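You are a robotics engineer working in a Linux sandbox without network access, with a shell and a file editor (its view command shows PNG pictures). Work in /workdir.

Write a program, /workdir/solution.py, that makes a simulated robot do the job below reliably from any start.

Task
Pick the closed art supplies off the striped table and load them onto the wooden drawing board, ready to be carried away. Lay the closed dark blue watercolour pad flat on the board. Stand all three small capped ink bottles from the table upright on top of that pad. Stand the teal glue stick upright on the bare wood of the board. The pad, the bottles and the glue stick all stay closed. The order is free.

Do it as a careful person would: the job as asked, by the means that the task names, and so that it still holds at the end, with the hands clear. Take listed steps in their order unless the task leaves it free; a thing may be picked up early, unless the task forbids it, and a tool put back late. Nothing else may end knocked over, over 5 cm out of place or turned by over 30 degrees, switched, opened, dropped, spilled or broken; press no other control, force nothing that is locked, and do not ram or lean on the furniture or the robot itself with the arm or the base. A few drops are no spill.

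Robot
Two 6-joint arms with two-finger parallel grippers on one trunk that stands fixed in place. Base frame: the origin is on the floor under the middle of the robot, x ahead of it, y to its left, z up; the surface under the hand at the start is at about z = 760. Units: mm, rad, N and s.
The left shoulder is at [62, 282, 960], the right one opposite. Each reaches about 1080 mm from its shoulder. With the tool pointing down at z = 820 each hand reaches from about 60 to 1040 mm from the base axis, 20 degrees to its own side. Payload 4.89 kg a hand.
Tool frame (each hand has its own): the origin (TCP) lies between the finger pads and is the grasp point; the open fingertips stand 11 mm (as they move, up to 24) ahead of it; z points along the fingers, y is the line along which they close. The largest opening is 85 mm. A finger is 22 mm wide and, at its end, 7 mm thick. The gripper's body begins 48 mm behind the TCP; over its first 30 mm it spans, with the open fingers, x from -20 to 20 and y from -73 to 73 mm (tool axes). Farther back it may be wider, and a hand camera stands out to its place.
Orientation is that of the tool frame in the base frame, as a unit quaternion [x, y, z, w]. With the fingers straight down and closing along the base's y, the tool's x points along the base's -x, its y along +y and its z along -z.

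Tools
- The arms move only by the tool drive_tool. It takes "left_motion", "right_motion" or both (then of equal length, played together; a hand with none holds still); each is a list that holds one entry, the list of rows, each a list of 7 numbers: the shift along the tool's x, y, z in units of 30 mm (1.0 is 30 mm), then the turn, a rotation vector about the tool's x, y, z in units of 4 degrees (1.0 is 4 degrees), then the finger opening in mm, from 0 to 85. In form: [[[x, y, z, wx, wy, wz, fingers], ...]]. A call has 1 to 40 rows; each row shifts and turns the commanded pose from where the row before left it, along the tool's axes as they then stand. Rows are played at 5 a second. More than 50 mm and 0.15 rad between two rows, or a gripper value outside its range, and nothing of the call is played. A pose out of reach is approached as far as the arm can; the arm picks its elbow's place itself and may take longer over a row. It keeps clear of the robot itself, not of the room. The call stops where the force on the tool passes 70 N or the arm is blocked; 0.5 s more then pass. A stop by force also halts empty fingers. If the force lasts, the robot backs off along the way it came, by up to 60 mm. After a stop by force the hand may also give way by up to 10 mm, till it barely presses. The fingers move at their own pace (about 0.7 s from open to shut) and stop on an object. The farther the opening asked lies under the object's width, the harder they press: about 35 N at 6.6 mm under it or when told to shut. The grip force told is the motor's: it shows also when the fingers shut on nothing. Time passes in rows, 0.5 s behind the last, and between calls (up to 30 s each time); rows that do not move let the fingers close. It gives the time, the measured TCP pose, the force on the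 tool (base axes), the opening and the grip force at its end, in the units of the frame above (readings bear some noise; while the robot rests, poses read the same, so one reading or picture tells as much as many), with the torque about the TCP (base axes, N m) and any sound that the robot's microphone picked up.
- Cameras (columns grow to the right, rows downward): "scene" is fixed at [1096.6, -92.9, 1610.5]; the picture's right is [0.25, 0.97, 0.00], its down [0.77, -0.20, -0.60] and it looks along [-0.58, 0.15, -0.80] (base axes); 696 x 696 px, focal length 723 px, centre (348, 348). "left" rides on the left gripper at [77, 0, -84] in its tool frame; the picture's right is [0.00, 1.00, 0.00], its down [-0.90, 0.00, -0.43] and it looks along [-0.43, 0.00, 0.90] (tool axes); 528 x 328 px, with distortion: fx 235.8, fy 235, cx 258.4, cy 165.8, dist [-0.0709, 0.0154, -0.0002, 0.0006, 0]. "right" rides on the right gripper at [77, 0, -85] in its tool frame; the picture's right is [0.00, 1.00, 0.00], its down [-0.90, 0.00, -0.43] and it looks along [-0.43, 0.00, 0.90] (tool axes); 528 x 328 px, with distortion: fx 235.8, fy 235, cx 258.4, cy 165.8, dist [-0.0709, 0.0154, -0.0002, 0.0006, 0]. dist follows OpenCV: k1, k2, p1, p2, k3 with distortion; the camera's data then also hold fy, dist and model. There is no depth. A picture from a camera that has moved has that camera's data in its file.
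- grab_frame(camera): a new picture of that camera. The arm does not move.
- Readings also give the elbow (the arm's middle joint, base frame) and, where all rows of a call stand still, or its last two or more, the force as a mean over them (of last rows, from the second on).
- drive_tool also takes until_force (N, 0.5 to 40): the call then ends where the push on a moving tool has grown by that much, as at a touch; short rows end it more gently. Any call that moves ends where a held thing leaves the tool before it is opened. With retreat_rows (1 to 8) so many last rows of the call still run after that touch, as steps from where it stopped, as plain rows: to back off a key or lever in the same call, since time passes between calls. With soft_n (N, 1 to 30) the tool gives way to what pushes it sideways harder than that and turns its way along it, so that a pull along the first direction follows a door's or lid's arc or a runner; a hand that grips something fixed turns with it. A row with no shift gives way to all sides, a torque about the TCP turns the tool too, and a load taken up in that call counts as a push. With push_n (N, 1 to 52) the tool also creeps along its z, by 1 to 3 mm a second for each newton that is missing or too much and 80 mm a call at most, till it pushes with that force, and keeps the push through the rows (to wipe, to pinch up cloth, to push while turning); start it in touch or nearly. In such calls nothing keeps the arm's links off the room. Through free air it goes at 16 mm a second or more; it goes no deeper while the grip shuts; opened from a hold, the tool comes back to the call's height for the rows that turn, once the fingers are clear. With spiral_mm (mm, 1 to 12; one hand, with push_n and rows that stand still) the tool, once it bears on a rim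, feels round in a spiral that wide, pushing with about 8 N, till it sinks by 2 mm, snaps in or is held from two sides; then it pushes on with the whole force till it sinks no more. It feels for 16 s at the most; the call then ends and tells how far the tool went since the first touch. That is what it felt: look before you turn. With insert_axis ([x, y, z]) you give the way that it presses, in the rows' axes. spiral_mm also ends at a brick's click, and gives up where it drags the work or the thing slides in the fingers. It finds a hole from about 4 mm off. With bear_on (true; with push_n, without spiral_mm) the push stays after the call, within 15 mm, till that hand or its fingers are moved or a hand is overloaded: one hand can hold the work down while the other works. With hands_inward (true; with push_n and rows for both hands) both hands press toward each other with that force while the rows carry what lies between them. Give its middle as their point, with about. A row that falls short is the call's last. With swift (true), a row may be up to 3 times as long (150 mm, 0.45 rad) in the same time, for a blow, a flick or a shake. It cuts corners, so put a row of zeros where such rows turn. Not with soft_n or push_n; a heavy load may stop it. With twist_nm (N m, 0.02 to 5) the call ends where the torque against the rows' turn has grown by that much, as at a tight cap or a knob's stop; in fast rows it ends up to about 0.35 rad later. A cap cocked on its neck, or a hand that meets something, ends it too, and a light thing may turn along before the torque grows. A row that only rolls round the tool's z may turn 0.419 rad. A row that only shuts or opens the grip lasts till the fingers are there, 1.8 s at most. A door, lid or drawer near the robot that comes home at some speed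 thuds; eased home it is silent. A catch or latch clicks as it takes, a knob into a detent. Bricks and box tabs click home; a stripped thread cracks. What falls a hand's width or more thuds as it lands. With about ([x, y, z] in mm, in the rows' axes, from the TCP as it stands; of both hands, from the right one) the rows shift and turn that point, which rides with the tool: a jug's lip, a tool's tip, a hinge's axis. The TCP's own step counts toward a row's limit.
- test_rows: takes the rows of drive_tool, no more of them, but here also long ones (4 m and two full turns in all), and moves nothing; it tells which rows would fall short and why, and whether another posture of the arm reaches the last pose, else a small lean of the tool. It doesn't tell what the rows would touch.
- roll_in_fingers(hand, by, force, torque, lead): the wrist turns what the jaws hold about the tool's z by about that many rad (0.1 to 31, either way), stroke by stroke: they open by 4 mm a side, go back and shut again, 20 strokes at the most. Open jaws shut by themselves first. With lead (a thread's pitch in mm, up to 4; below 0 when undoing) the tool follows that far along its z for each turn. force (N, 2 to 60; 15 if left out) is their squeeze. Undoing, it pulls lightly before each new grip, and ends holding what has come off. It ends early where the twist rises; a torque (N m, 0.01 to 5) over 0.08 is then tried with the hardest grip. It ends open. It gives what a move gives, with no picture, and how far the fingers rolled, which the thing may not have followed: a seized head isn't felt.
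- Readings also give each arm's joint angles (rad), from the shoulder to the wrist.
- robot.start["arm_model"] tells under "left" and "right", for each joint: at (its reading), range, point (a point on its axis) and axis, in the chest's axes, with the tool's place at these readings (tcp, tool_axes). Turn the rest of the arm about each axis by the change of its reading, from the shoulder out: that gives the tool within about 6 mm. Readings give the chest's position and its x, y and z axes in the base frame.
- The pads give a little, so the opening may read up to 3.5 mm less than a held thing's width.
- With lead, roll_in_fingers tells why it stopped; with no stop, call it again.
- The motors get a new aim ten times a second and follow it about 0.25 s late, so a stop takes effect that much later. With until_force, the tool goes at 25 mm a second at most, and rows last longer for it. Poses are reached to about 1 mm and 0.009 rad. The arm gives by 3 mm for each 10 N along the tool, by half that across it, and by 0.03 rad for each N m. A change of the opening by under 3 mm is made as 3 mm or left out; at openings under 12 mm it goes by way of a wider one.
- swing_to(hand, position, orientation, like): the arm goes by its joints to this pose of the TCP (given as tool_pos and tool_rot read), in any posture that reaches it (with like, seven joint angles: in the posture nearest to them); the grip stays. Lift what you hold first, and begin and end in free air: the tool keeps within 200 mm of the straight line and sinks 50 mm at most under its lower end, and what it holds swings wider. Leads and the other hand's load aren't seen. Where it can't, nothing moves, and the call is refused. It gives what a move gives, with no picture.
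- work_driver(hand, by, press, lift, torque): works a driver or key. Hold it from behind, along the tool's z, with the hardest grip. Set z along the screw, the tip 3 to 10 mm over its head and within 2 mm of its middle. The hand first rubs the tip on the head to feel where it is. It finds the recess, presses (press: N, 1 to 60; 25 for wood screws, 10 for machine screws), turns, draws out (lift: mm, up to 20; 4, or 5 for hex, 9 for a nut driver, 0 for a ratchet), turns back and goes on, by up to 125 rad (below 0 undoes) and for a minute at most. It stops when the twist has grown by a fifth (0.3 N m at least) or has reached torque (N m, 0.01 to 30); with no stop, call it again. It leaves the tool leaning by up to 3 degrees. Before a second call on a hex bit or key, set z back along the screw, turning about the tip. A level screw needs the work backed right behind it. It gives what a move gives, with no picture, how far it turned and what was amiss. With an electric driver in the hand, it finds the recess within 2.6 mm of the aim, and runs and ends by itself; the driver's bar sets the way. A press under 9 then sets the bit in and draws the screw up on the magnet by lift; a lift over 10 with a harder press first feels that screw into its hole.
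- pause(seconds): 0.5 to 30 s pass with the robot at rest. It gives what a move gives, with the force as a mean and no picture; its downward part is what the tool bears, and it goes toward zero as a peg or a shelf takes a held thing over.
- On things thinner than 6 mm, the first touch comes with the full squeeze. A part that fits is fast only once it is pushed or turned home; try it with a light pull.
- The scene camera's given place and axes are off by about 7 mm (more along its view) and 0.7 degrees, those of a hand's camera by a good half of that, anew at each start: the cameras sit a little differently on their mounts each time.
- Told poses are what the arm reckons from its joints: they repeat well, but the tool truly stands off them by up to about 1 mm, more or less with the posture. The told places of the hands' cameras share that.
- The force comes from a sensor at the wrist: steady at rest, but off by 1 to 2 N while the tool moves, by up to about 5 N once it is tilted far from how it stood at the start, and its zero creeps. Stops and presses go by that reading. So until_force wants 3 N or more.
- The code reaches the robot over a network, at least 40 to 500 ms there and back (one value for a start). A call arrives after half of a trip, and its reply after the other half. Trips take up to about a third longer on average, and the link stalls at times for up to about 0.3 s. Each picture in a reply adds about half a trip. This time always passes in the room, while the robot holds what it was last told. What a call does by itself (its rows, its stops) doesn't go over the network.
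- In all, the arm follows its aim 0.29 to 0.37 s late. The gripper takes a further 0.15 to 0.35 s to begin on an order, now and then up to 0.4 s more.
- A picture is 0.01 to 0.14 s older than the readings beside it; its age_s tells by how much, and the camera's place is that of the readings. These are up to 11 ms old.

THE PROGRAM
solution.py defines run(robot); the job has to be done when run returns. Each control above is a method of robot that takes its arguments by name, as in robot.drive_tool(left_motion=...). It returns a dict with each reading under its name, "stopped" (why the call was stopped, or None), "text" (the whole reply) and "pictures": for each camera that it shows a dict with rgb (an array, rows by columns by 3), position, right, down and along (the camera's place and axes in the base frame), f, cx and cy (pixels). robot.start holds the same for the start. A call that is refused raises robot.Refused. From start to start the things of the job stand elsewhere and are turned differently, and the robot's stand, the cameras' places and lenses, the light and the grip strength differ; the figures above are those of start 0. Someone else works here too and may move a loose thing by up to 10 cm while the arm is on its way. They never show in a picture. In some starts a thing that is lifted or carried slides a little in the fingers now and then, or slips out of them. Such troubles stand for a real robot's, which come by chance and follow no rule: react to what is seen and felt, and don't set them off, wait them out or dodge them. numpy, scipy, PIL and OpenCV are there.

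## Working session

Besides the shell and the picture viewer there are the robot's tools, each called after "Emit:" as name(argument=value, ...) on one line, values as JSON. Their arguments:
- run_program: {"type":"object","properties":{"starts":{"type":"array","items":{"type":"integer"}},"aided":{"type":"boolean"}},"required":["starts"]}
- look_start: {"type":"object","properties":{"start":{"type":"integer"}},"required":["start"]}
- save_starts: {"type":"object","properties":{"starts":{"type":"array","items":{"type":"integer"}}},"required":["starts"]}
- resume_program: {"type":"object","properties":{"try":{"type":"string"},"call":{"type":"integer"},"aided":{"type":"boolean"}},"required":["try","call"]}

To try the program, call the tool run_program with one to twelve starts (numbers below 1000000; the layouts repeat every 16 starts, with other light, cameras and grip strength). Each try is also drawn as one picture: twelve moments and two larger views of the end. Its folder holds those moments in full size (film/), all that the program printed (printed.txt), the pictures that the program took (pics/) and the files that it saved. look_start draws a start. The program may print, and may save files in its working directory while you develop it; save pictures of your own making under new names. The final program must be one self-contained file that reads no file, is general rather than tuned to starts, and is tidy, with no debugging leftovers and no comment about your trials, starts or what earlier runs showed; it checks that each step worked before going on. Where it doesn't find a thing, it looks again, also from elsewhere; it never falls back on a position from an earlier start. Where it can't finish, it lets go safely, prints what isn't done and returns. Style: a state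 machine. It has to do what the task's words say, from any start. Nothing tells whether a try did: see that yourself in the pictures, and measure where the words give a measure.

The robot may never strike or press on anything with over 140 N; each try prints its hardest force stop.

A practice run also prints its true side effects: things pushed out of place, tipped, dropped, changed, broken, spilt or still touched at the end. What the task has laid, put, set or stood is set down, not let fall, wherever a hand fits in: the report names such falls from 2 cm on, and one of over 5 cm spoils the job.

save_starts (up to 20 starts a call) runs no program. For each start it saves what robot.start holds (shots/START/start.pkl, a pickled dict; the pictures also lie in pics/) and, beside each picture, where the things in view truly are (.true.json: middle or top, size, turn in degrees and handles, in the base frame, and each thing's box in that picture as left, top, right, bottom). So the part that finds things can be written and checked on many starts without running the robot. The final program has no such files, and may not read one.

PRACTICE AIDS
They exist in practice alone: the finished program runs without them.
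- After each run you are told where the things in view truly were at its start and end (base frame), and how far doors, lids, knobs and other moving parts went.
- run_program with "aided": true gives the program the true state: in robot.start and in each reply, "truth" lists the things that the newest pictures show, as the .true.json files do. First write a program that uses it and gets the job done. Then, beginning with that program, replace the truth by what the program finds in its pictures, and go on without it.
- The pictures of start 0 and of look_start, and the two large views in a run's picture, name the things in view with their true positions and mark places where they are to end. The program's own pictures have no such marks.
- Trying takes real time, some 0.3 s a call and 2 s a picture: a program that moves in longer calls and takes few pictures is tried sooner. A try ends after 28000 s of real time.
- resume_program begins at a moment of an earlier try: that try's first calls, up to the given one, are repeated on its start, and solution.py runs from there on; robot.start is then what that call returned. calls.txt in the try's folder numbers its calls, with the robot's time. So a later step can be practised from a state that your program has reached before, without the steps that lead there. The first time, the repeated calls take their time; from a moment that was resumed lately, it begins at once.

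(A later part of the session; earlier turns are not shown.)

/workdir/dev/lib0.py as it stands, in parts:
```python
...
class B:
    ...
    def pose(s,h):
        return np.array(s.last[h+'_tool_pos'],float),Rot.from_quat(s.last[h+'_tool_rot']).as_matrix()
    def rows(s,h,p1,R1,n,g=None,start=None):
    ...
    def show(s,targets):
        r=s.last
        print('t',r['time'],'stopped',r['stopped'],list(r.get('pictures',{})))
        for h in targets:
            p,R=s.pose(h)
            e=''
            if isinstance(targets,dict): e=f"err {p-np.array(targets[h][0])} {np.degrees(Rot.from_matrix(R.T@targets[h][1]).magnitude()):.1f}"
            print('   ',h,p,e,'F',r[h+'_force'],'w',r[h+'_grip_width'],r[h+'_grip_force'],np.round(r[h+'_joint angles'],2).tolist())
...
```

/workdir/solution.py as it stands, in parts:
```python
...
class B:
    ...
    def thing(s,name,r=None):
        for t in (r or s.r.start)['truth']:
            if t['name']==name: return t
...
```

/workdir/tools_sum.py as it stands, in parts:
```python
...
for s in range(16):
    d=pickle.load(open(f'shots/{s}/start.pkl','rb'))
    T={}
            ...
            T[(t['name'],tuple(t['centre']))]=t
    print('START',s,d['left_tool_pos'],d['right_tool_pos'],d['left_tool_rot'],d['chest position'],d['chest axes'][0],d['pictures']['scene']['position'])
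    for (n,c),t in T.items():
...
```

View /workdir/pics/m.png

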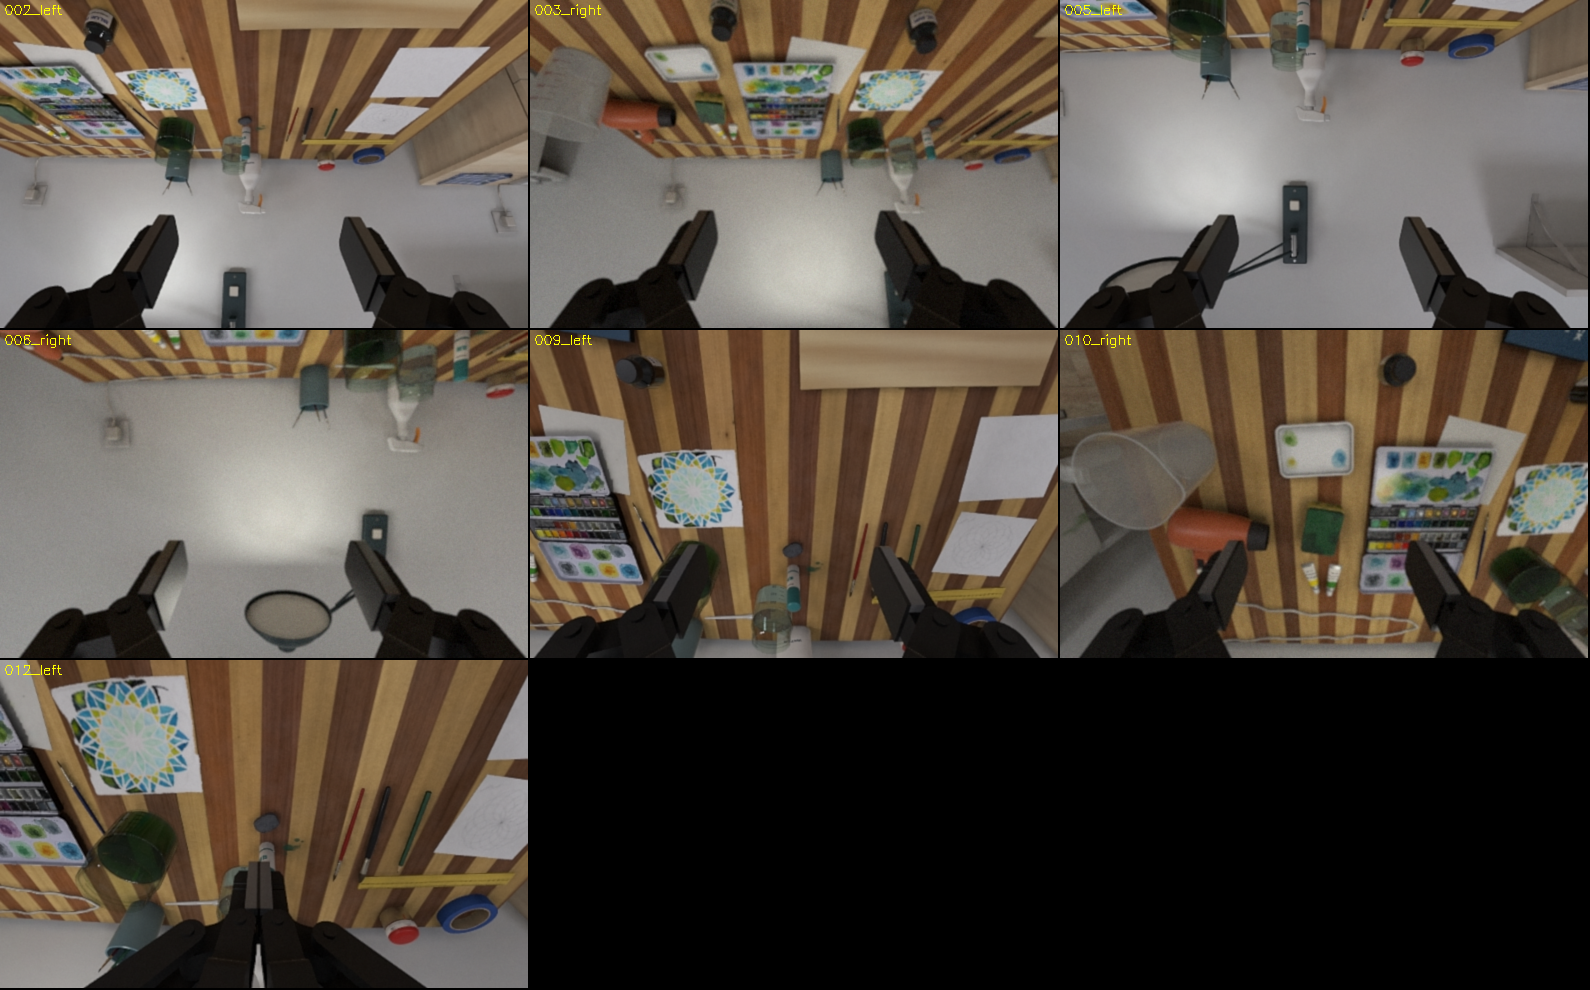

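```bash
cd /workdir; cat > dev/handgrid.py <<'E'
import pickle,numpy as np,cv2
from scipy.spatial.transform import Rotation as Rot
def proj(c,P):
    d=P-c['position']; z=d@c['along']
    return np.stack([c['cx']+c['f']*(d@c['right'])/z,c['cy']+c['f']*(d@c['down'])/z],-1)
out=[]
for s,h,ax in [(5,'left',0),(4,'right',0),(1,'right',0),(11,'left',1),(8,'left',1)]:
    d=pickle.load(open(f'shots/{s}/start.pkl','rb')); c=d['pictures']['scene']
    p=np.array(d[h+'_tool_pos']);R=Rot.from_quat(d[h+'_tool_rot']).as_matrix()
    a,z=np.meshgrid(np.arange(-110,130,.6),np.arange(-330,30,.6))
    L=np.zeros(a.shape+(3,));L[...,ax]=a;L[...,2]=z
    uv=proj(c,p+L@R.T).astype(np.float32)
    im=cv2.remap(c['rgb'],uv[...,0],uv[...,1],cv2.INTER_CUBIC)
    im=(255*(im/255.)**.55).astype(np.uint8)[...,::-1].copy()
    for v in range(-100,130,50): 
        x=int((v+110)/.6); cv2.line(im,(x,0),(x,599),(0,255,255),1); cv2.putText(im,str(v),(x+2,590),0,.4,(0,255,0))
    for v in range(-300,30,50):
        y=int((v+330)/.6); cv2.line(im,(0,y),(399,y),(0,255,255),1); cv2.putText(im,str(v),(2,y-2),0,.4,(0,255,0))
    out.append(im)
cv2.imwrite('pics/m.png',np.hstack(out[:2]+out[3:]))
# lamp
import json
def ray(f,u,v):
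    c=json.load(open(f)); K=np.array([[c['f'],0,c['cx']],[0,c['fy'],c['cy']],[0,0,1]])
    n=cv2.undistortPoints(np.array([[[u,v]]],float),K,np.array(c['dist']))[0,0]
    d=np.array(c['right'])*n[0]+np.array(c['down'])*n[1]+np.array(c['along']); return np.array(c['position']),d/np.linalg.norm(d)
def tri(rs):
    A=sum(np.eye(3)-np.outer(d,d) for o,d in rs); b=sum((np.eye(3)-np.outer(d,d))@o for o,d in rs); return np.linalg.solve(A,b)
print(tri([ray('runs/005_start10/pics/005_left.json',1100-1060,285),ray('runs/005_start10/pics/006_right.json',246,607-330)]))
print(tri([ray('runs/005_start10/pics/005_left.json',1228-1060,275),ray('runs/005_start10/pics/006_right.json',331,615-330)]))
E
python3 dev/handgrid.py
```

```text
[1050.81266216 -224.48499752 1346.65586029]
[1192.39271573   -1.86147614 1427.09109073]
```

View /workdir/pics/m.png

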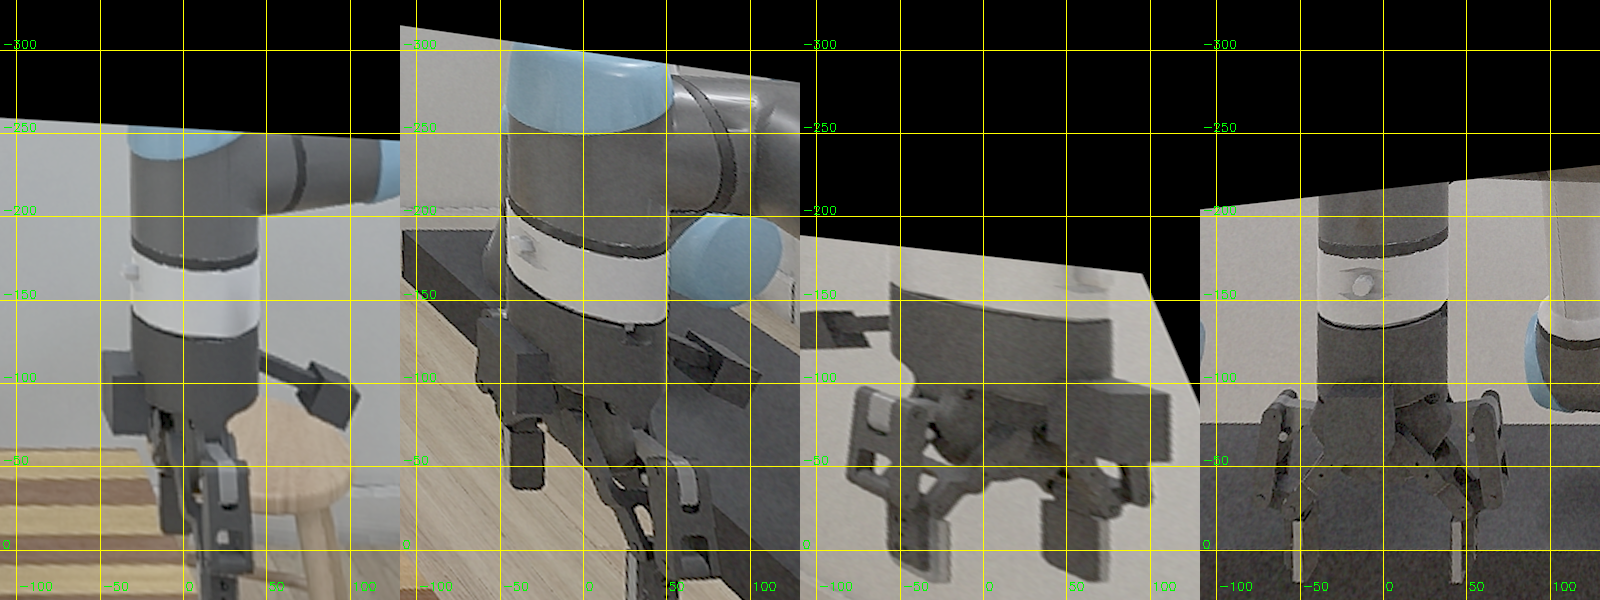

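```bash
cd /workdir/dev && cat > p_geom.py <<'E'
"""Loads a watercolour pad, three ink bottles and a glue stick onto a drawing board.

Lengths are in mm, angles in rad, forces in N, all in the robot's base frame.
"""
from dataclasses import dataclass, field, replace

import cv2
import numpy as np
from scipy.optimize import least_squares
from scipy.spatial.transform import Rotation

UP = np.array([0.0, 0.0, 1.0])
DEG = np.pi / 180
HANDS = ("left", "right")
SIDE = {"left": 1, "right": -1}
OTHER = {"left": "right", "right": "left"}
TABLE_Z = 760.0
WIDE_OPEN = 85.0


def unit(angle):
    return np.array([np.cos(angle), np.sin(angle), 0.0])


def flat(point, z=0.0):
    return np.array([point[0], point[1], z], float)


def apart(a, b):
    return float(np.hypot(a[0] - b[0], a[1] - b[1]))


def wrap(angle, period=2 * np.pi):
    return (angle + period / 2) % period - period / 2


# ---------------------------------------------------------------- things

@dataclass
class Slab:
    """A flat box; `centre` is the middle of its underside, `yaw` the way of its length."""
    centre: np.ndarray
    yaw: float
    size: tuple

    @property
    def top(self):
        return self.centre[2] + self.size[2]

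    def point(self, along, across):
        return flat(self.centre, self.top) + along * unit(self.yaw) + across * unit(self.yaw + np.pi / 2)

    def corners(self):
        return np.array([self.point(a * self.size[0] / 2, b * self.size[1] / 2)
                         for a, b in ((1, 1), (-1, 1), (-1, -1), (1, -1))])

    def inset(self, points):
        """How far points lie inside the outline, seen from above; negative outside."""
        d = np.asarray(points) - self.centre
        return np.minimum(self.size[0] / 2 - np.abs(d @ unit(self.yaw)),
                          self.size[1] / 2 - np.abs(d @ unit(self.yaw + np.pi / 2)))

    def distance(self, points):
        return np.maximum(-self.inset(points), points[..., 2] - self.top)


@dataclass(frozen=True)
class Kind:
    """A turned shape as (height, radius) pairs, and the height at which it is gripped."""
    name: str
    profile: tuple
    grip_height: float = 0.0

    @property
    def radius(self):
        return max(r for _, r in self.profile)

    @property
    def height(self):
        return self.profile[-1][0]


@dataclass
class Round:
    """A bottle, stick or jar; `axis` runs from the middle of its foot to its cap."""
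    kind: Kind
    foot: np.ndarray
    axis: np.ndarray = field(default_factory=UP.copy)

    @property
    def upright(self):
        return self.axis[2] > 0.95

    @property
    def centre(self):
        return self.foot + self.axis * self.kind.height / 2

    def distance(self, points):
        d = points - self.centre
        along = d @ self.axis
        radial = np.linalg.norm(d - along[..., None] * self.axis, axis=-1) - self.kind.radius
        axial = np.abs(along) - self.kind.height / 2
        return np.hypot(np.maximum(radial, 0), np.maximum(axial, 0)) + np.minimum(np.maximum(radial, axial), 0)


PAD_SIZE = (180.0, 132.0, 12.5)
BOARD_SIZE = (360.0, 270.0, 6.0)
BOTTLE = Kind("ink bottle", ((0, 21), (38, 21), (47, 13), (51, 14), (64, 14)), 30)
GLUE = Kind("glue stick", ((0, 12.3), (92, 12.3), (97, 9)), 56)
JAR = Kind("jar", ((0, 53), (122, 53)))


# ---------------------------------------------------------------- the arms' geometry

@dataclass
class Pose:
    """A tool pose with level jaws: the camera is on the `heading` side, and the hand tips to it by `lean`."""
    pos: np.ndarray
    heading: float = np.pi
    lean: float = 0.0

    @property
    def axes(self):
        out, c, s = unit(self.heading), np.cos(self.lean), np.sin(self.lean)
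        x, z = c * out - s * UP, -s * out - c * UP
        return np.column_stack([x, unit(self.heading - np.pi / 2), z])

    def shifted(self, by):
        return replace(self, pos=self.pos + by)

    def at_height(self, z):
        return replace(self, pos=flat(self.pos, z))

    def toward(self, other, share):
        return Pose(self.pos + share * (other.pos - self.pos), self.heading + share * (other.heading - self.heading),
                    self.lean + share * (other.lean - self.lean))


UPPER_ARM, FOREARM, WRIST_OFFSET, WRIST_LINK, TOOL_LENGTH = 425.0, 392.0, 134.0, 100.0, 242.0


def shoulder(hand):
    return np.array([60.0, 420.0 * SIDE[hand], 960.0])


def bearing(hand, point):
    """The way in which the arm's plane points when its wrist is over this point."""
    d = point - shoulder(hand)
    return np.arctan2(d[1], d[0]) + SIDE[hand] * np.arcsin(min(1.0, WRIST_OFFSET / np.hypot(d[0], d[1])))


def arm_balls(hand, pose):
    """The arm's links as balls (x, y, z, radius), or None where the pose is out of reach."""
    base, z = shoulder(hand), pose.axes[:, 2]
    wrist = pose.pos - TOOL_LENGTH * z
    plane = bearing(hand, wrist)
    ahead, left = unit(plane), unit(plane + np.pi / 2)
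    link = np.cross(z, left)
    link /= np.linalg.norm(link)
    knuckle = wrist - WRIST_LINK * link
    out, rise = (knuckle - base) @ ahead, knuckle[2] - base[2]
    span = np.hypot(out, rise)
    if not 170 < span < UPPER_ARM + FOREARM - 12 or out < 60 or not 14 * DEG < pose.heading - plane < 346 * DEG:
        return None
    lift = np.arctan2(rise, out) + np.arccos((UPPER_ARM ** 2 + span ** 2 - FOREARM ** 2) / (2 * UPPER_ARM * span))
    elbow = base + UPPER_ARM * (np.cos(lift) * ahead + np.sin(lift) * UP)
    inward = -SIDE[hand] * left * WRIST_OFFSET
    links = ((base + inward, elbow + inward, 60, 7), (elbow, knuckle - inward, 48, 8),
             (knuckle - 1.15 * inward, knuckle, 48, 4), (knuckle - 20 * link, wrist, 46, 3),
             (wrist - 20 * z, wrist + 130 * z, 42, 5))
    return np.vstack([np.column_stack([np.linspace(a, b, n), np.full(n, r)]) for a, b, r, n in links])


def tip_reach(opening):
    """How far the fingertips stand ahead of the TCP."""
    return 11 + 13 * (1 - (opening / WIDE_OPEN) ** 2.5)


def hand_balls(pose, opening):
    """Fingers, knuckles, palm and camera as balls (x, y, z, radius)."""
    half, tip = opening / 2, tip_reach(opening)
    balls = [(x, s * (half + 4), z, 4) for s in (-1, 1) for x in (-7, 0, 7) for z in (tip - 4, tip - 12, tip - 22)]
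    balls += [(x, s * (half + 9), tip - 34, 9) for s in (-1, 1) for x in (-5, 5)]
    balls += [(x, s * (half + 15), tip - 48, 12) for s in (-1, 1) for x in (-7, 7)]
    balls += [(x, s * y, z, 12) for s in (-1, 1) for x in (-8, 8) for y, z in ((61, -60), (61, -80), (40, -62))]
    balls += [(0, y, -68, 20) for y in (-20, 0, 20)]
    balls += [(83, y, -95, 20) for y in (-5, 5)] + [(55, 0, -110, 10), (-40, 0, -88, 22)]
    balls = np.array(balls, float)
    return np.column_stack([pose.pos + balls[:, :3] @ pose.axes.T, balls[:, 3]])


def clearance(balls, things):
    return min([float(np.min(t.distance(balls[:, :3]) - balls[:, 3])) for t in things], default=np.inf)


def gap_between(a, b):
    return float(np.min(np.linalg.norm(a[:, None, :3] - b[None, :, :3], axis=-1) - a[:, None, 3] - b[None, :, 3]))


def pose_clearance(hand, pose, opening, things):
    """The room that hand and arm leave around the things; minus infinity where the pose can't be taken."""
    arm = arm_balls(hand, pose)
    if arm is None or np.min(arm[:, 2] - arm[:, 3]) < TABLE_Z + 45:
        return -np.inf
    return clearance(np.vstack([arm, hand_balls(pose, opening)]), things)


def steps_between(a, b, step, turn=0.13):
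    count = max(np.linalg.norm(b.pos - a.pos) / step, (abs(b.heading - a.heading) + abs(b.lean - a.lean)) / turn)
    return max(1, int(np.ceil(count)))


def polyline(poses, step, turn=0.13):
    """Poses at most one step apart that lead through the given ones, the first left out."""
    path = []
    for a, b in zip(poses, poses[1:]):
        count = steps_between(a, b, step, turn)
        path += [a.toward(b, (i + 1) / count) for i in range(count)]
    return path


# ---------------------------------------------------------------- moving

class Arms:
    """Plays paths of poses as drive_tool rows and keeps the newest readings."""

    def __init__(self, robot):
        self.robot = robot
        self.reading = robot.start
        self.opening = dict.fromkeys(HANDS, WIDE_OPEN)

    def frame(self, hand):
        return (np.array(self.reading[hand + "_tool_pos"], float),
                Rotation.from_quat(self.reading[hand + "_tool_rot"]).as_matrix())

    def pose(self, hand):
        pos, axes = self.frame(hand)
        plane = bearing(hand, pos - TOOL_LENGTH * axes[:, 2])
        heading = plane + (np.arctan2(axes[1, 1], axes[0, 1]) + np.pi / 2 - plane) % (2 * np.pi)
        return Pose(pos, heading, float(np.arctan2(-axes[:, 2] @ unit(heading), -axes[2, 2])))

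    def width(self, hand):
        return self.reading[hand + "_grip_width"]

    def force(self, hand):
        return np.array(self.reading[hand + "_force"], float)

    def rows(self, hand, path):
        pos, axes = self.frame(hand)
        rows = []
        for pose in path:
            shift = axes.T @ (pose.pos - pos) / 30
            turn = Rotation.from_matrix(axes.T @ pose.axes).as_rotvec() / (4 * DEG)
            rows.append([*map(float, shift), *map(float, turn), float(self.opening[hand])])
            pos, axes = pose.pos, pose.axes
        return rows

    def play(self, paths, **options):
        """Plays the hands' paths together. Returns why the move was stopped, or None."""
        count = max(map(len, paths.values()))
        paths = {hand: path + path[-1:] * (count - len(path)) for hand, path in paths.items()}
        for first in range(0, count, 40):
            motions = {hand + "_motion": [self.rows(hand, path[first:first + 40])] for hand, path in paths.items()}
            self.reading = self.robot.drive_tool(**motions, **options)
            if self.reading["stopped"]:
                return self.reading["stopped"]
        return None

    def move(self, hand, *poses, step=40, **options):
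        return self.play({hand: polyline([self.pose(hand), *poses], step)}, **options)

    def set_jaws(self, hand, opening):
        self.opening[hand] = opening
        self.reading = self.robot.drive_tool(**{hand + "_motion": [[[0.0] * 6 + [float(opening)]] * 2]})
        return self.width(hand)
E
cat > p_plan.py <<'E'


# ---------------------------------------------------------------- planning

TRAVEL_Z = TABLE_Z + 200
PAD_LEAN = 5 * DEG
PAD_JAWS = 85.0
PAD_FORCE = 22.0
MIN_ROOM = 6.0


def pad_hands(centre, axis, gap, lift=0.0):
    """Both hands at the pad's short ends, `gap` off them, the fingertips just above its underside."""
    tip, c, s = tip_reach(PAD_JAWS), np.cos(PAD_LEAN), np.sin(PAD_LEAN)
    out = PAD_SIZE[0] / 2 + gap + 11 * c + tip * s
    middle = centre + UP * (lift + 1.5 + tip * c + 11 * s)
    return {"left": Pose(middle + out * unit(axis), axis, PAD_LEAN),
            "right": Pose(middle - out * unit(axis), axis + np.pi, PAD_LEAN)}


def pair_clearance(poses, things):
    room = min(pose_clearance(hand, poses[hand], PAD_JAWS, things) for hand in HANDS)
    if room > -np.inf and gap_between(*(arm_balls(hand, poses[hand]) for hand in HANDS)) < 25:
        return -np.inf
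    return room


def axis_choices(yaw):
    """The ways along a pad that put the left hand at one end and the right hand at the other."""
    axes = [yaw % np.pi + k * np.pi for k in (-1, 0, 1)]
    return sorted((a for a in axes if -25 * DEG < a < 185 * DEG), key=lambda a: abs(a - 75 * DEG))


def plan_pad_grip(pad, things):
    """The axis to squeeze along and the gap to go down at, or None where there is no room."""
    for gap in (16, 12, 9, 6):
        for axis in axis_choices(pad.yaw):
            if all(pair_clearance(pad_hands(pad.centre, axis, g, lift), things) > MIN_ROOM
                   for g in (0, gap) for lift in (0, 20, 50, 120)):
                return axis, gap
    return None


def plan_pad_place(board, things):
    """Where the pad goes: square on the board, well inside it, toward the side that both arms reach."""
    best = None
    for turn in (0, np.pi / 2):
        length, width = PAD_SIZE[:2] if turn == 0 else PAD_SIZE[1::-1]
        room_x, room_y = (BOARD_SIZE[0] - length) / 2 - 28, (BOARD_SIZE[1] - width) / 2 - 28
        for axis in axis_choices(board.yaw + turn):
            for along in np.linspace(-room_x, room_x, 5):
                for across in np.linspace(-room_y, room_y, 3):
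                    centre = board.point(along, across)
                    cost = (apart(centre, shoulder("right")) + 120 * abs(axis - 90 * DEG)
                            + 0.9 * abs(across) + 0.8 * (room_x - abs(along)))
                    if best is not None and cost >= best[0]:
                        continue
                    outline = Slab(centre, axis, PAD_SIZE)
                    if any(outline.distance(t.foot) < t.kind.radius + 25 for t in things):
                        continue
                    if all(pair_clearance(pad_hands(centre, axis, 12, lift), things) > 12 for lift in (0, 40, 110)):
                        best = cost, centre, axis
    return best and best[1:]


def plan_pad_carry(start, start_axis, end, end_axis, things):
    """The lowest level way for pad and hands, as a list of both hands' poses; None if there is none."""
    count = int(max(apart(start, end) / 18, abs(end_axis - start_axis) / 0.06, 4))
    shares = 0.5 - 0.5 * np.cos(np.linspace(0, np.pi, int(count * 1.3) + 1))
    for z in TABLE_Z + np.array([24, 45, 82, 115, 140]):
        for bow in (0, -50, 50, -100, -150):
            way = [(flat(start + s * (end - start), z) + bow * np.sin(np.pi * s) * unit(0),
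                    start_axis + s * (end_axis - start_axis)) for s in shares]
            if all(pair_clearance(pad_hands(c, a, 0), things) > 14
                   and all(t.foot[2] + t.kind.height + 14 < z
                           or Slab(c, a, PAD_SIZE).inset(t.centre) < -t.kind.radius - 14 for t in things)
                   and c[0] > min(start[0], end[0]) - 30 for c, a in way[2::2]):
                return [pad_hands(c, a, 0) for c, a in way]
    return None


@dataclass
class Transfer:
    """One hand's way to take a round thing and stand it on `spot`."""
    hand: str
    grip: Pose
    release: Pose
    spot: np.ndarray
    cost: float


def jaws_for(kind):
    return 2 * kind.radius + 30


def approach(pose, back=75):
    """The pose from which the fingers slide in around a thing."""
    return pose.shifted(back * (UP - pose.axes[:, 2]) / np.linalg.norm(UP - pose.axes[:, 2]))


def reach_room(hand, pose, opening, things, floor):
    """The least room on the way down to a pose and in it."""
    room = np.inf
    for stage in (pose, approach(pose, 25), approach(pose), approach(pose).at_height(TRAVEL_Z)):
        room = min(room, pose_clearance(hand, stage, opening, things))
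        if room < MIN_ROOM:
            return -np.inf
    balls = hand_balls(pose, opening)
    camera = balls[balls[:, 3] > 15]
    return room if np.min(camera[:, 2] - camera[:, 3]) > floor + 22 else -np.inf


def best_heading(hand, pos, lean, opening, things, floor, headings=None):
    """The pose at this place that is roomy and easy for the wrist, with its cost."""
    natural = bearing(hand, pos) + np.pi
    best = np.inf, None
    for heading in natural + np.arange(-165, 166, 15) * DEG if headings is None else headings:
        pose = Pose(pos, heading, lean)
        cost = 6 * abs(heading - natural)
        if cost < best[0]:
            cost += 400 / min(max(reach_room(hand, pose, opening, things, floor), 1e-3), 30)
            if cost < min(best[0], 1e3):
                best = cost, pose
    return best


def plan_transfer(thing, spots, things, hands=HANDS):
    kind, best = thing.kind, None
    for lean in np.array([0, 15, 25, 35, 45]) * DEG:
        for hand in hands:
            if best is not None and best.cost < 50 * lean + 27:
                continue
            grip_cost, grip = best_heading(hand, thing.foot + UP * kind.grip_height, lean, jaws_for(kind), things,
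                                           thing.foot[2])
            for rank, spot in enumerate(spots if grip else ()):
                cost, release = best_heading(hand, spot + UP * kind.grip_height, lean, jaws_for(kind) - 8, things, spot[2])
                cost += grip_cost + 50 * lean + 3 * rank
                if release and (best is None or cost < best.cost):
                    best = Transfer(hand, grip, release, spot, cost)
    return best


def plan_carry(hand, start, end, kind, things):
    """The lowest level way that takes the held thing clear of everything, as the poses at its two ends."""
    lowest = max(start.pos[2] + 25, end.pos[2] + 18, TABLE_Z + 35 + kind.grip_height)
    for z in lowest + np.arange(0, 140, 15):
        a, b = start.at_height(z), end.at_height(z)
        way = polyline([a, b], 15)
        below = np.array([[*(p.pos - UP * (kind.grip_height - h)), 0] for p in way for h in (0, 20, 40)])
        high = [t for t in things if np.min(t.distance(below[:, :3])) < kind.radius + 10
                and t.centre[2] + t.kind.height / 2 + 12 > z - kind.grip_height]
        if not high and all(pose_clearance(hand, p, 2 * kind.radius, things) > MIN_ROOM + 2 for p in way):
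            return a, b
    return None
E
cat > e3.py <<'E'
import pickle
np.set_printoptions(precision=1, suppress=True, linewidth=160)
REST={'left':Pose(np.array([520.,400,1100])),'right':Pose(np.array([520.,-250,1100]))}
def run(robot):
    A=Arms(robot); T={}; data=[]
    def snap(c,tag):
        r=robot.grab_frame(camera=c); A.reading=r
        for t in r['truth']: T[t['name']]=t
        data.append(dict(tag=tag,cam=c,pic=r['pictures'][c],truth=r['truth'],known=dict(T),reading={k:v for k,v in r.items() if k not in('pictures','truth','text')}))
    def log(tag,st=None):
        if st: print('   ',tag,'STOP',st[:130], A.reading['time'])
        for l in A.reading['text'].split('\n'):
            if 'sound' in l or 'heard' in l: print('   ',tag,l)
    def slab(n,size):
        t=T[n]; return Slab(flat(t['centre'],round(t['foot_top_z'][0])),t['yaw']*DEG,size)
    def rnd(n):
        t=T[n]; k=GLUE if 'glue' in n else BOTTLE if 'ink' in n else Kind('jar',((0,t['size'][0]/2),(t['size'][2],t['size'][0]/2)))
        return Round(k,flat(t['centre'],t['foot_top_z'][0]))
    def others(n=None): return [rnd(m) for m in T if m!=n and (m.endswith('ink bottle') or m=='glue stick' or m.endswith(' jar'))]
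    def rest(tag):
        A.play({h:polyline([A.pose(h),A.pose(h).at_height(max(TRAVEL_Z,A.pose(h).pos[2])),REST[h]],45) for h in HANDS})
        snap('left',tag);snap('right',tag)
    def short(n): t=T[n]; return n[:14],t['centre'],'tilt',t.get('tilt'),'yaw',t.get('yaw')
    try:
        rest('survey')
        A.move('left',Pose(np.array([820.,220,1060]))); snap('left','far'); A.move('left',REST['left'])
        PADN='small watercolour block'
        for attempt in range(5):
            pad=slab(PADN,PAD_SIZE); board=slab('drawing board',BOARD_SIZE)
            if pad.centre[2]>764 and board.inset(pad.corners()).min()>0: break
            g=plan_pad_grip(pad,others()); pl=plan_pad_place(board,others())
            print('pad',g,pl)
            if not g or not pl: return
            axis,gap=g
            def both(P,step,**o):
                n=max(steps_between(A.pose(h),P[h],step) for h in HANDS)
                st=A.play({h:[A.pose(h).toward(P[h],(i+1)/n) for i in range(n)] for h in HANDS},**o); log('pad',st); return st
            both(pad_hands(pad.centre,axis,gap+20,160),40)
            both(pad_hands(pad.centre,axis,gap,100),30)
            snap('left','padhover');snap('right','padhover')
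            if apart(T[PADN]['centre'],pad.centre)>3: print('moved at hover',short(PADN)); continue
            both(pad_hands(pad.centre,axis,gap,25),20)
            both(pad_hands(pad.centre,axis,gap),5,until_force=5)
            snap('left','padlow');snap('right','padlow')
            if apart(T[PADN]['centre'],pad.centre)>3:
                print('moved at low',short(PADN)); both(pad_hands(pad.centre,axis,gap,100),30); continue
            both(pad_hands(pad.centre,axis,-3),3,until_force=8)
            sq=dict(hands_inward=True,push_n=PAD_FORCE)
            A.play({h:[A.pose(h)]*3 for h in HANDS},**sq)
            mid=(A.pose('left').pos+A.pose('right').pos)/2
            way=plan_pad_carry(flat(mid,pad.centre[2]),axis,*pl,others())
            print('  squeeze',apart(A.pose('left').pos,A.pose('right').pos),A.force('left'),A.force('right'),'carry z',way and way[0]['left'].pos[2])
            both(way[0],8,**sq)
            snap('left','padup'); print('  up',short(PADN),A.force('left'),A.force('right'))
            st=A.play({h:[w[h] for w in way[1:]] for h in HANDS},**sq); log('carry',st)
            snap('left','padover'); snap('right','padover'); print('  over',short(PADN),A.force('left'),A.force('right'),short('drawing board'))
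            if not st:
                both(pad_hands(*pl,0,8),8,**sq)
                both({h:A.pose(h).shifted(-UP*11) for h in HANDS},1.5,until_force=5)
                print('  down z',A.pose('left').pos[2],A.pose('right').pos[2],A.force('left'),A.force('right'))
            both({h:A.pose(h).shifted(12*unit(A.pose(h).heading)+UP) for h in HANDS},4)
            rest('afterpad'); print('  end',short(PADN))
        for n in ['blue ink bottle','red ink bottle','green ink bottle','glue stick']:
          for attempt in range(4):
            pad=slab(PADN,PAD_SIZE); board=slab('drawing board',BOARD_SIZE); th=rnd(n)
            if T[n]['tilt']>10: print(n,'LYING',T[n]); break
            if th.foot[2]>764: break
            if th.kind is BOTTLE:
                spots=[pad.point(a,0) for a in (-56,0,56)]
                spots=sorted([s for s in spots if all(apart(s,o.foot)>45 for o in others(n))],key=lambda s:-apart(s,shoulder('right')))
            else:
                spots=[board.point(a,b) for a in np.linspace(-130,130,7) for b in np.linspace(-85,85,5)]
                spots=sorted([s for s in spots if pad.inset(s)<-55],key=lambda s:apart(s,th.foot)-2*min(-pad.inset(s),100)-2*min(board.inset(s),70))[:4]
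            tr=plan_transfer(th,spots,others(n))
            if not tr: print(n,'no plan'); break
            h=tr.hand; print(n,h,'lean',round(tr.grip.lean/DEG),'head',round(tr.grip.heading/DEG),round(tr.release.heading/DEG),'cost',round(tr.cost))
            away=Pose(np.array([450.,600*SIDE[OTHER[h]],1100]))
            A.opening[h]=jaws_for(th.kind); ap=approach(tr.grip)
            st=A.play({h:polyline([A.pose(h),ap.at_height(TRAVEL_Z),ap],40),OTHER[h]:polyline([A.pose(OTHER[h]),away],45)}); log('go',st)
            snap(h,'hover')
            if apart(T[n]['centre'],th.foot)>3: print('  moved at hover',short(n)); A.move(h,ap.at_height(TRAVEL_Z)); continue
            log('down',A.move(h,tr.grip,step=8,until_force=6))
            snap(h,'low')
            if apart(T[n]['centre'],th.foot)>3: print('  moved at low',short(n)); A.move(h,ap,ap.at_height(TRAVEL_Z)); continue
            w=A.set_jaws(h,2*th.kind.radius-7)
            way=plan_carry(h,tr.grip,tr.release,th.kind,others(n))
            if not way: print('no carry'); A.set_jaws(h,85); A.move(h,ap); break
            st=A.move(h,way[0],step=15); log('lift',st)
            snap(h,'held'); print('  up w',w,A.width(h),A.reading[h+'_grip_force'],short(n),'rel',np.array(T[n]['centre'])-A.pose(h).pos)
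            if not st:
                st=A.move(h,way[1],step=28); log('carry',st)
                snap(h,'over'); print('  over w',A.width(h),short(n),'rel',np.array(T[n]['centre'])-A.pose(h).pos)
            if not st:
                log('lower',A.move(h,tr.release.shifted(UP*14),step=10))
                st=A.move(h,tr.release.shifted(-UP*4),step=2,until_force=4)
                print('  contact',A.pose(h).pos[2]-tr.release.pos[2],bool(st))
            A.set_jaws(h,jaws_for(th.kind)-8); snap(h,'released')
            A.move(h,approach(A.pose(h)),step=20); A.opening[h]=85
            rest('after'); print('  end',short(n))
    finally:
        pickle.dump(data,open('data.pkl','wb'))
E
cat p_geom.py p_plan.py e3.py > ../solution.py; cd ..; python3 -c "import solution"
```

```text
(no output)
```

Emit:
run_program(starts=[0,10], aided=true)

```text
start 0: the program crashed; ended at 3 s after 3 calls; force stops 0; side effects: none; picture: runs/006_start0/film.png
truly, at the start (base frame, mm): small watercolour block middle [515.0, -100.0, 765.0], turned 0.0 degrees; drawing board middle [655.0, 258.0, 763.0], turned 85.0 degrees; red ink bottle middle [570.0, -260.0, 791.0], turned -90.0 degrees; green ink bottle middle [680.0, -300.0, 791.0], turned -90.0 degrees; blue ink bottle middle [700.0, 0.0, 791.0], turned -90.0 degrees; glue stick middle [849.0, 287.0, 808.0], turned 36.0 degrees; lid middle [570.0, -260.0, 818.0], turned -90.0 degrees; lid middle [680.0, -300.0, 818.0], turned -90.0 degrees; small watercolour block cover middle [515.0, -102.0, 772.0], turned to -0.0 degrees (shut 0.0, open 180.0); lid middle [700.0, 0.0, 818.0], turned -90.0 degrees; mixing flap middle [840.0, -215.0, 772.0], turned to 180.0 degrees (shut 0.0, open 180.0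); paper towel middle [820.0, -145.0, 760.0], its own corners [[767.0, -64.0, 761.0], [740.0, -201.0, 760.0], [873.0, -227.0, 760.0], [899.0, -89.0, 761.0]], 0% lying open; mixing dish middle [795.0, -410.0, 767.0], turned -87.0 degrees; bright gold pan middle [911.0, -205.0, 767.0], turned -90.0 degrees; silver pan middle [910.0, -221.0, 767.0], turned -90.0 degrees; pale gold pan middle [911.0, -189.0, 767.0], turned -90.0 degrees
truly, at the end (base frame, mm): small watercolour block middle [515.0, -100.0, 765.0], turned 0.0 degrees; drawing board middle [655.0, 258.0, 763.0], turned 85.0 degrees; red ink bottle middle [570.0, -260.0, 791.0], turned -90.0 degrees; green ink bottle middle [680.0, -300.0, 791.0], turned -90.0 degrees; blue ink bottle middle [700.0, 0.0, 791.0], turned -90.0 degrees; glue stick middle [849.0, 287.0, 808.0], turned 36.0 degrees; lid middle [570.0, -260.0, 818.0], turned -90.0 degrees; lid middle [680.0, -300.0, 818.0], turned -90.0 degrees; small watercolour block cover middle [515.0, -102.0, 772.0], turned to -0.0 degrees (shut 0.0, open 180.0); lid middle [700.0, 0.0, 818.0], turned -90.0 degrees
truly, parts that move: small watercolour block cover turns from 0 (shut) to 180 (open) degrees: -0 at the start, -0 to -0 on the way, -0 at the end; mixing flap turns from 0 (shut) to 180 (open) degrees: 180 at the start, 180 to 180 on the way, 180 at the end
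Traceback (most recent call last):
  File "solution.py", line 455, in run
    A.move('left',Pose(np.array([820.,220,1060]))); snap('left','far'); A.move('left',REST['left'])
    ~~~~~~^^^^^^^^^^^^^^^^^^^^^^^^^^^^^^^^^^^^^^^^
  File "solution.py", line 270, in move
    return self.play({hand: polyline([self.pose(hand), *poses], step)}, **options)
                                      ~~~~~~~~~^^^^^^
  File "solution.py", line 237, in pose
    pos, axes = self.frame(hand)
                ~~~~~~~~~~^^^^^^
  File "solution.py", line 233, in frame
    return (np.array(self.reading[hand + "_tool_pos"], float),
                     ~~~~~~~~~~~~^^^^^^^^^^^^^^^^^^^^
KeyError: 'left_tool_pos'

start 10: the program crashed; ended at 2 s after 3 calls; force stops 0; side effects: none; picture: runs/006_start10/film.png
truly, at the start (base frame, mm): small watercolour block middle [561.0, -68.0, 765.0], turned -9.0 degrees; drawing board middle [581.0, 389.0, 763.0], turned 93.0 degrees; red ink bottle middle [570.0, -260.0, 791.0], turned -90.0 degrees; green ink bottle middle [680.0, -300.0, 791.0], turned -90.0 degrees; blue ink bottle middle [700.0, 0.0, 791.0], turned -90.0 degrees; glue stick middle [1068.0, 211.0, 808.0], turned -47.0 degrees; lid middle [570.0, -260.0, 818.0], turned -90.0 degrees; lid middle [680.0, -300.0, 818.0], turned -90.0 degrees; small watercolour block cover middle [561.0, -70.0, 772.0], turned to -0.0 degrees (shut 0.0, open 180.0); lid middle [700.0, 0.0, 818.0], turned -90.0 degrees; paper towel middle [820.0, -145.0, 760.0], its own corners [[767.0, -64.0, 761.0], [740.0, -201.0, 760.0], [873.0, -227.0, 760.0], [899.0, -89.0, 761.0]], 0% lying open; mixing flap middle [840.0, -215.0, 772.0], turned to 180.0 degrees (shut 0.0, open 180.0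); mixing dish middle [795.0, -410.0, 767.0], turned -87.0 degrees; bright gold pan middle [911.0, -205.0, 767.0], turned -90.0 degrees; pale gold pan middle [911.0, -189.0, 767.0], turned -90.0 degrees; silver pan middle [910.0, -221.0, 767.0], turned -90.0 degrees
truly, at the end (base frame, mm): small watercolour block middle [561.0, -68.0, 765.0], turned -9.0 degrees; drawing board middle [581.0, 389.0, 763.0], turned 93.0 degrees; red ink bottle middle [570.0, -260.0, 791.0], turned -90.0 degrees; green ink bottle middle [680.0, -300.0, 791.0], turned -90.0 degrees; blue ink bottle middle [700.0, 0.0, 791.0], turned -90.0 degrees; glue stick middle [1068.0, 211.0, 808.0], turned -47.0 degrees; lid middle [570.0, -260.0, 818.0], turned -90.0 degrees; lid middle [680.0, -300.0, 818.0], turned -90.0 degrees; small watercolour block cover middle [561.0, -70.0, 772.0], turned to -0.0 degrees (shut 0.0, open 180.0); lid middle [700.0, 0.0, 818.0], turned -90.0 degrees
truly, parts that move: small watercolour block cover turns from 0 (shut) to 180 (open) degrees: -0 at the start, -0 to -0 on the way, -0 at the end; mixing flap turns from 0 (shut) to 180 (open) degrees: 180 at the start, 180 to 180 on the way, 180 at the end
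Traceback (most recent call last):
  File "solution.py", line 455, in run
    A.move('left',Pose(np.array([820.,220,1060]))); snap('left','far'); A.move('left',REST['left'])
    ~~~~~~^^^^^^^^^^^^^^^^^^^^^^^^^^^^^^^^^^^^^^^^
  File "solution.py", line 270, in move
    return self.play({hand: polyline([self.pose(hand), *poses], step)}, **options)
                                      ~~~~~~~~~^^^^^^
  File "solution.py", line 237, in pose
    pos, axes = self.frame(hand)
                ~~~~~~~~~~^^^^^^
  File "solution.py", line 233, in frame
    return (np.array(self.reading[hand + "_tool_pos"], float),
                     ~~~~~~~~~~~~^^^^^^^^^^^^^^^^^^^^
KeyError: 'left_tool_pos'
```

```bash
cd /workdir/dev && sed -i 's/r=robot.grab_frame(camera=c); A.reading=r/r=robot.grab_frame(camera=c)/; s/reading={k:v for k,v in r.items()/reading={k:v for k,v in A.reading.items()/' e3.py && sed -i '1a import functools\nprint=functools.partial(print,file=open("log.txt","w"),flush=True)' e3.py && cat p_geom.py p_plan.py e3.py > ../solution.py
```

```text
(no output)
```

Emit:
run_program(starts=[0,10], aided=true)

```text
start 0: the program ran to its end; ended at 271 s after 158 calls; force stops 0; side effects: none; picture: runs/007_start0/film.png
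truly, at the start (base frame, mm): small watercolour block middle [515.0, -100.0, 765.0], turned 0.0 degrees; drawing board middle [655.0, 258.0, 763.0], turned 85.0 degrees; red ink bottle middle [570.0, -260.0, 791.0], turned -90.0 degrees; green ink bottle middle [680.0, -300.0, 791.0], turned -90.0 degrees; blue ink bottle middle [700.0, 0.0, 791.0], turned -90.0 degrees; glue stick middle [849.0, 287.0, 808.0], turned 36.0 degrees; lid middle [570.0, -260.0, 818.0], turned -90.0 degrees; lid middle [680.0, -300.0, 818.0], turned -90.0 degrees; small watercolour block cover middle [515.0, -102.0, 772.0], turned to -0.0 degrees (shut 0.0, open 180.0); lid middle [700.0, 0.0, 818.0], turned -90.0 degrees; mixing flap middle [840.0, -215.0, 772.0], turned to 180.0 degrees (shut 0.0, open 180.0); paper towel middle [820.0, -145.0, 760.0], its own corners [[767.0, -64.0, 761.0], [740.0, -201.0, 760.0], [873.0, -227.0, 760.0], [899.0, -89.0, 761.0]], 0% lying open; mixing dish middle [795.0, -410.0, 767.0], turned -87.0 degrees; bright gold pan middle [911.0, -205.0, 767.0], turned -90.0 degrees; silver pan middle [910.0, -221.0, 767.0], turned -90.0 degrees; pale gold pan middle [911.0, -189.0, 767.0], turned -90.0 degrees
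truly, at the end (base frame, mm): small watercolour block middle [649.0, 197.0, 771.0], turned 85.0 degrees; drawing board middle [655.0, 258.0, 763.0], turned 85.0 degrees; red ink bottle middle [644.0, 141.0, 809.0], turned -59.0 degrees; green ink bottle middle [650.0, 197.0, 809.0], turned -6.0 degrees; blue ink bottle middle [654.0, 253.0, 809.0], turned -70.0 degrees; glue stick middle [751.0, 379.0, 814.0], turned 43.0 degrees; lid middle [654.0, 253.0, 836.0], turned -70.0 degrees; lid middle [650.0, 197.0, 836.0], turned -6.0 degrees; lid middle [644.0, 141.0, 836.0], turned -59.0 degrees; small watercolour block cover middle [651.0, 197.0, 778.0], turned to -0.0 degrees (shut 0.0, open 180.0)
truly, parts that move: small watercolour block cover turns from 0 (shut) to 180 (open) degrees: -0 at the start, -0 to -0 on the way, -0 at the end; mixing flap turns from 0 (shut) to 180 (open) degrees: 180 at the start, 180 to 180 on the way, 180 at the end; tube drawer slides from 0 (shut) to 300 (open) mm: 0 at the start, 0 to 0 on the way, 0 at the end; brush drawer slides from 0 (shut) to 300 (open) mm: 0 at the start, 0 to 0 on the way, 0 at the end

start 10: the program ran to its end; ended at 9 s after 6 calls; force stops 0; side effects: none; picture: runs/007_start10/film.png
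truly, at the start (base frame, mm): small watercolour block middle [561.0, -68.0, 765.0], turned -9.0 degrees; drawing board middle [581.0, 389.0, 763.0], turned 93.0 degrees; red ink bottle middle [570.0, -260.0, 791.0], turned -90.0 degrees; green ink bottle middle [680.0, -300.0, 791.0], turned -90.0 degrees; blue ink bottle middle [700.0, 0.0, 791.0], turned -90.0 degrees; glue stick middle [1068.0, 211.0, 808.0], turned -47.0 degrees; lid middle [570.0, -260.0, 818.0], turned -90.0 degrees; lid middle [680.0, -300.0, 818.0], turned -90.0 degrees; small watercolour block cover middle [561.0, -70.0, 772.0], turned to -0.0 degrees (shut 0.0, open 180.0); lid middle [700.0, 0.0, 818.0], turned -90.0 degrees; paper towel middle [820.0, -145.0, 760.0], its own corners [[767.0, -64.0, 761.0], [740.0, -201.0, 760.0], [873.0, -227.0, 760.0], [899.0, -89.0, 761.0]], 0% lying open; mixing flap middle [840.0, -215.0, 772.0], turned to 180.0 degrees (shut 0.0, open 180.0); mixing dish middle [795.0, -410.0, 767.0], turned -87.0 degrees; bright gold pan middle [911.0, -205.0, 767.0], turned -90.0 degrees; pale gold pan middle [911.0, -189.0, 767.0], turned -90.0 degrees; silver pan middle [910.0, -221.0, 767.0], turned -90.0 degrees
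truly, at the end (base frame, mm): small watercolour block middle [561.0, -68.0, 765.0], turned -9.0 degrees; drawing board middle [581.0, 389.0, 763.0], turned 93.0 degrees; red ink bottle middle [570.0, -260.0, 791.0], turned -90.0 degrees; green ink bottle middle [680.0, -300.0, 791.0], turned -90.0 degrees; blue ink bottle middle [700.0, 0.0, 791.0], turned -90.0 degrees; glue stick middle [1068.0, 211.0, 808.0], turned -47.0 degrees; lid middle [570.0, -260.0, 818.0], turned -90.0 degrees; lid middle [680.0, -300.0, 818.0], turned -90.0 degrees; small watercolour block cover middle [561.0, -70.0, 772.0], turned to -0.0 degrees (shut 0.0, open 180.0); lid middle [700.0, 0.0, 818.0], turned -90.0 degrees
truly, parts that move: small watercolour block cover turns from 0 (shut) to 180 (open) degrees: -0 at the start, -0 to -0 on the way, -0 at the end; mixing flap turns from 0 (shut) to 180 (open) degrees: 180 at the start, 180 to 180 on the way, 180 at the end
```

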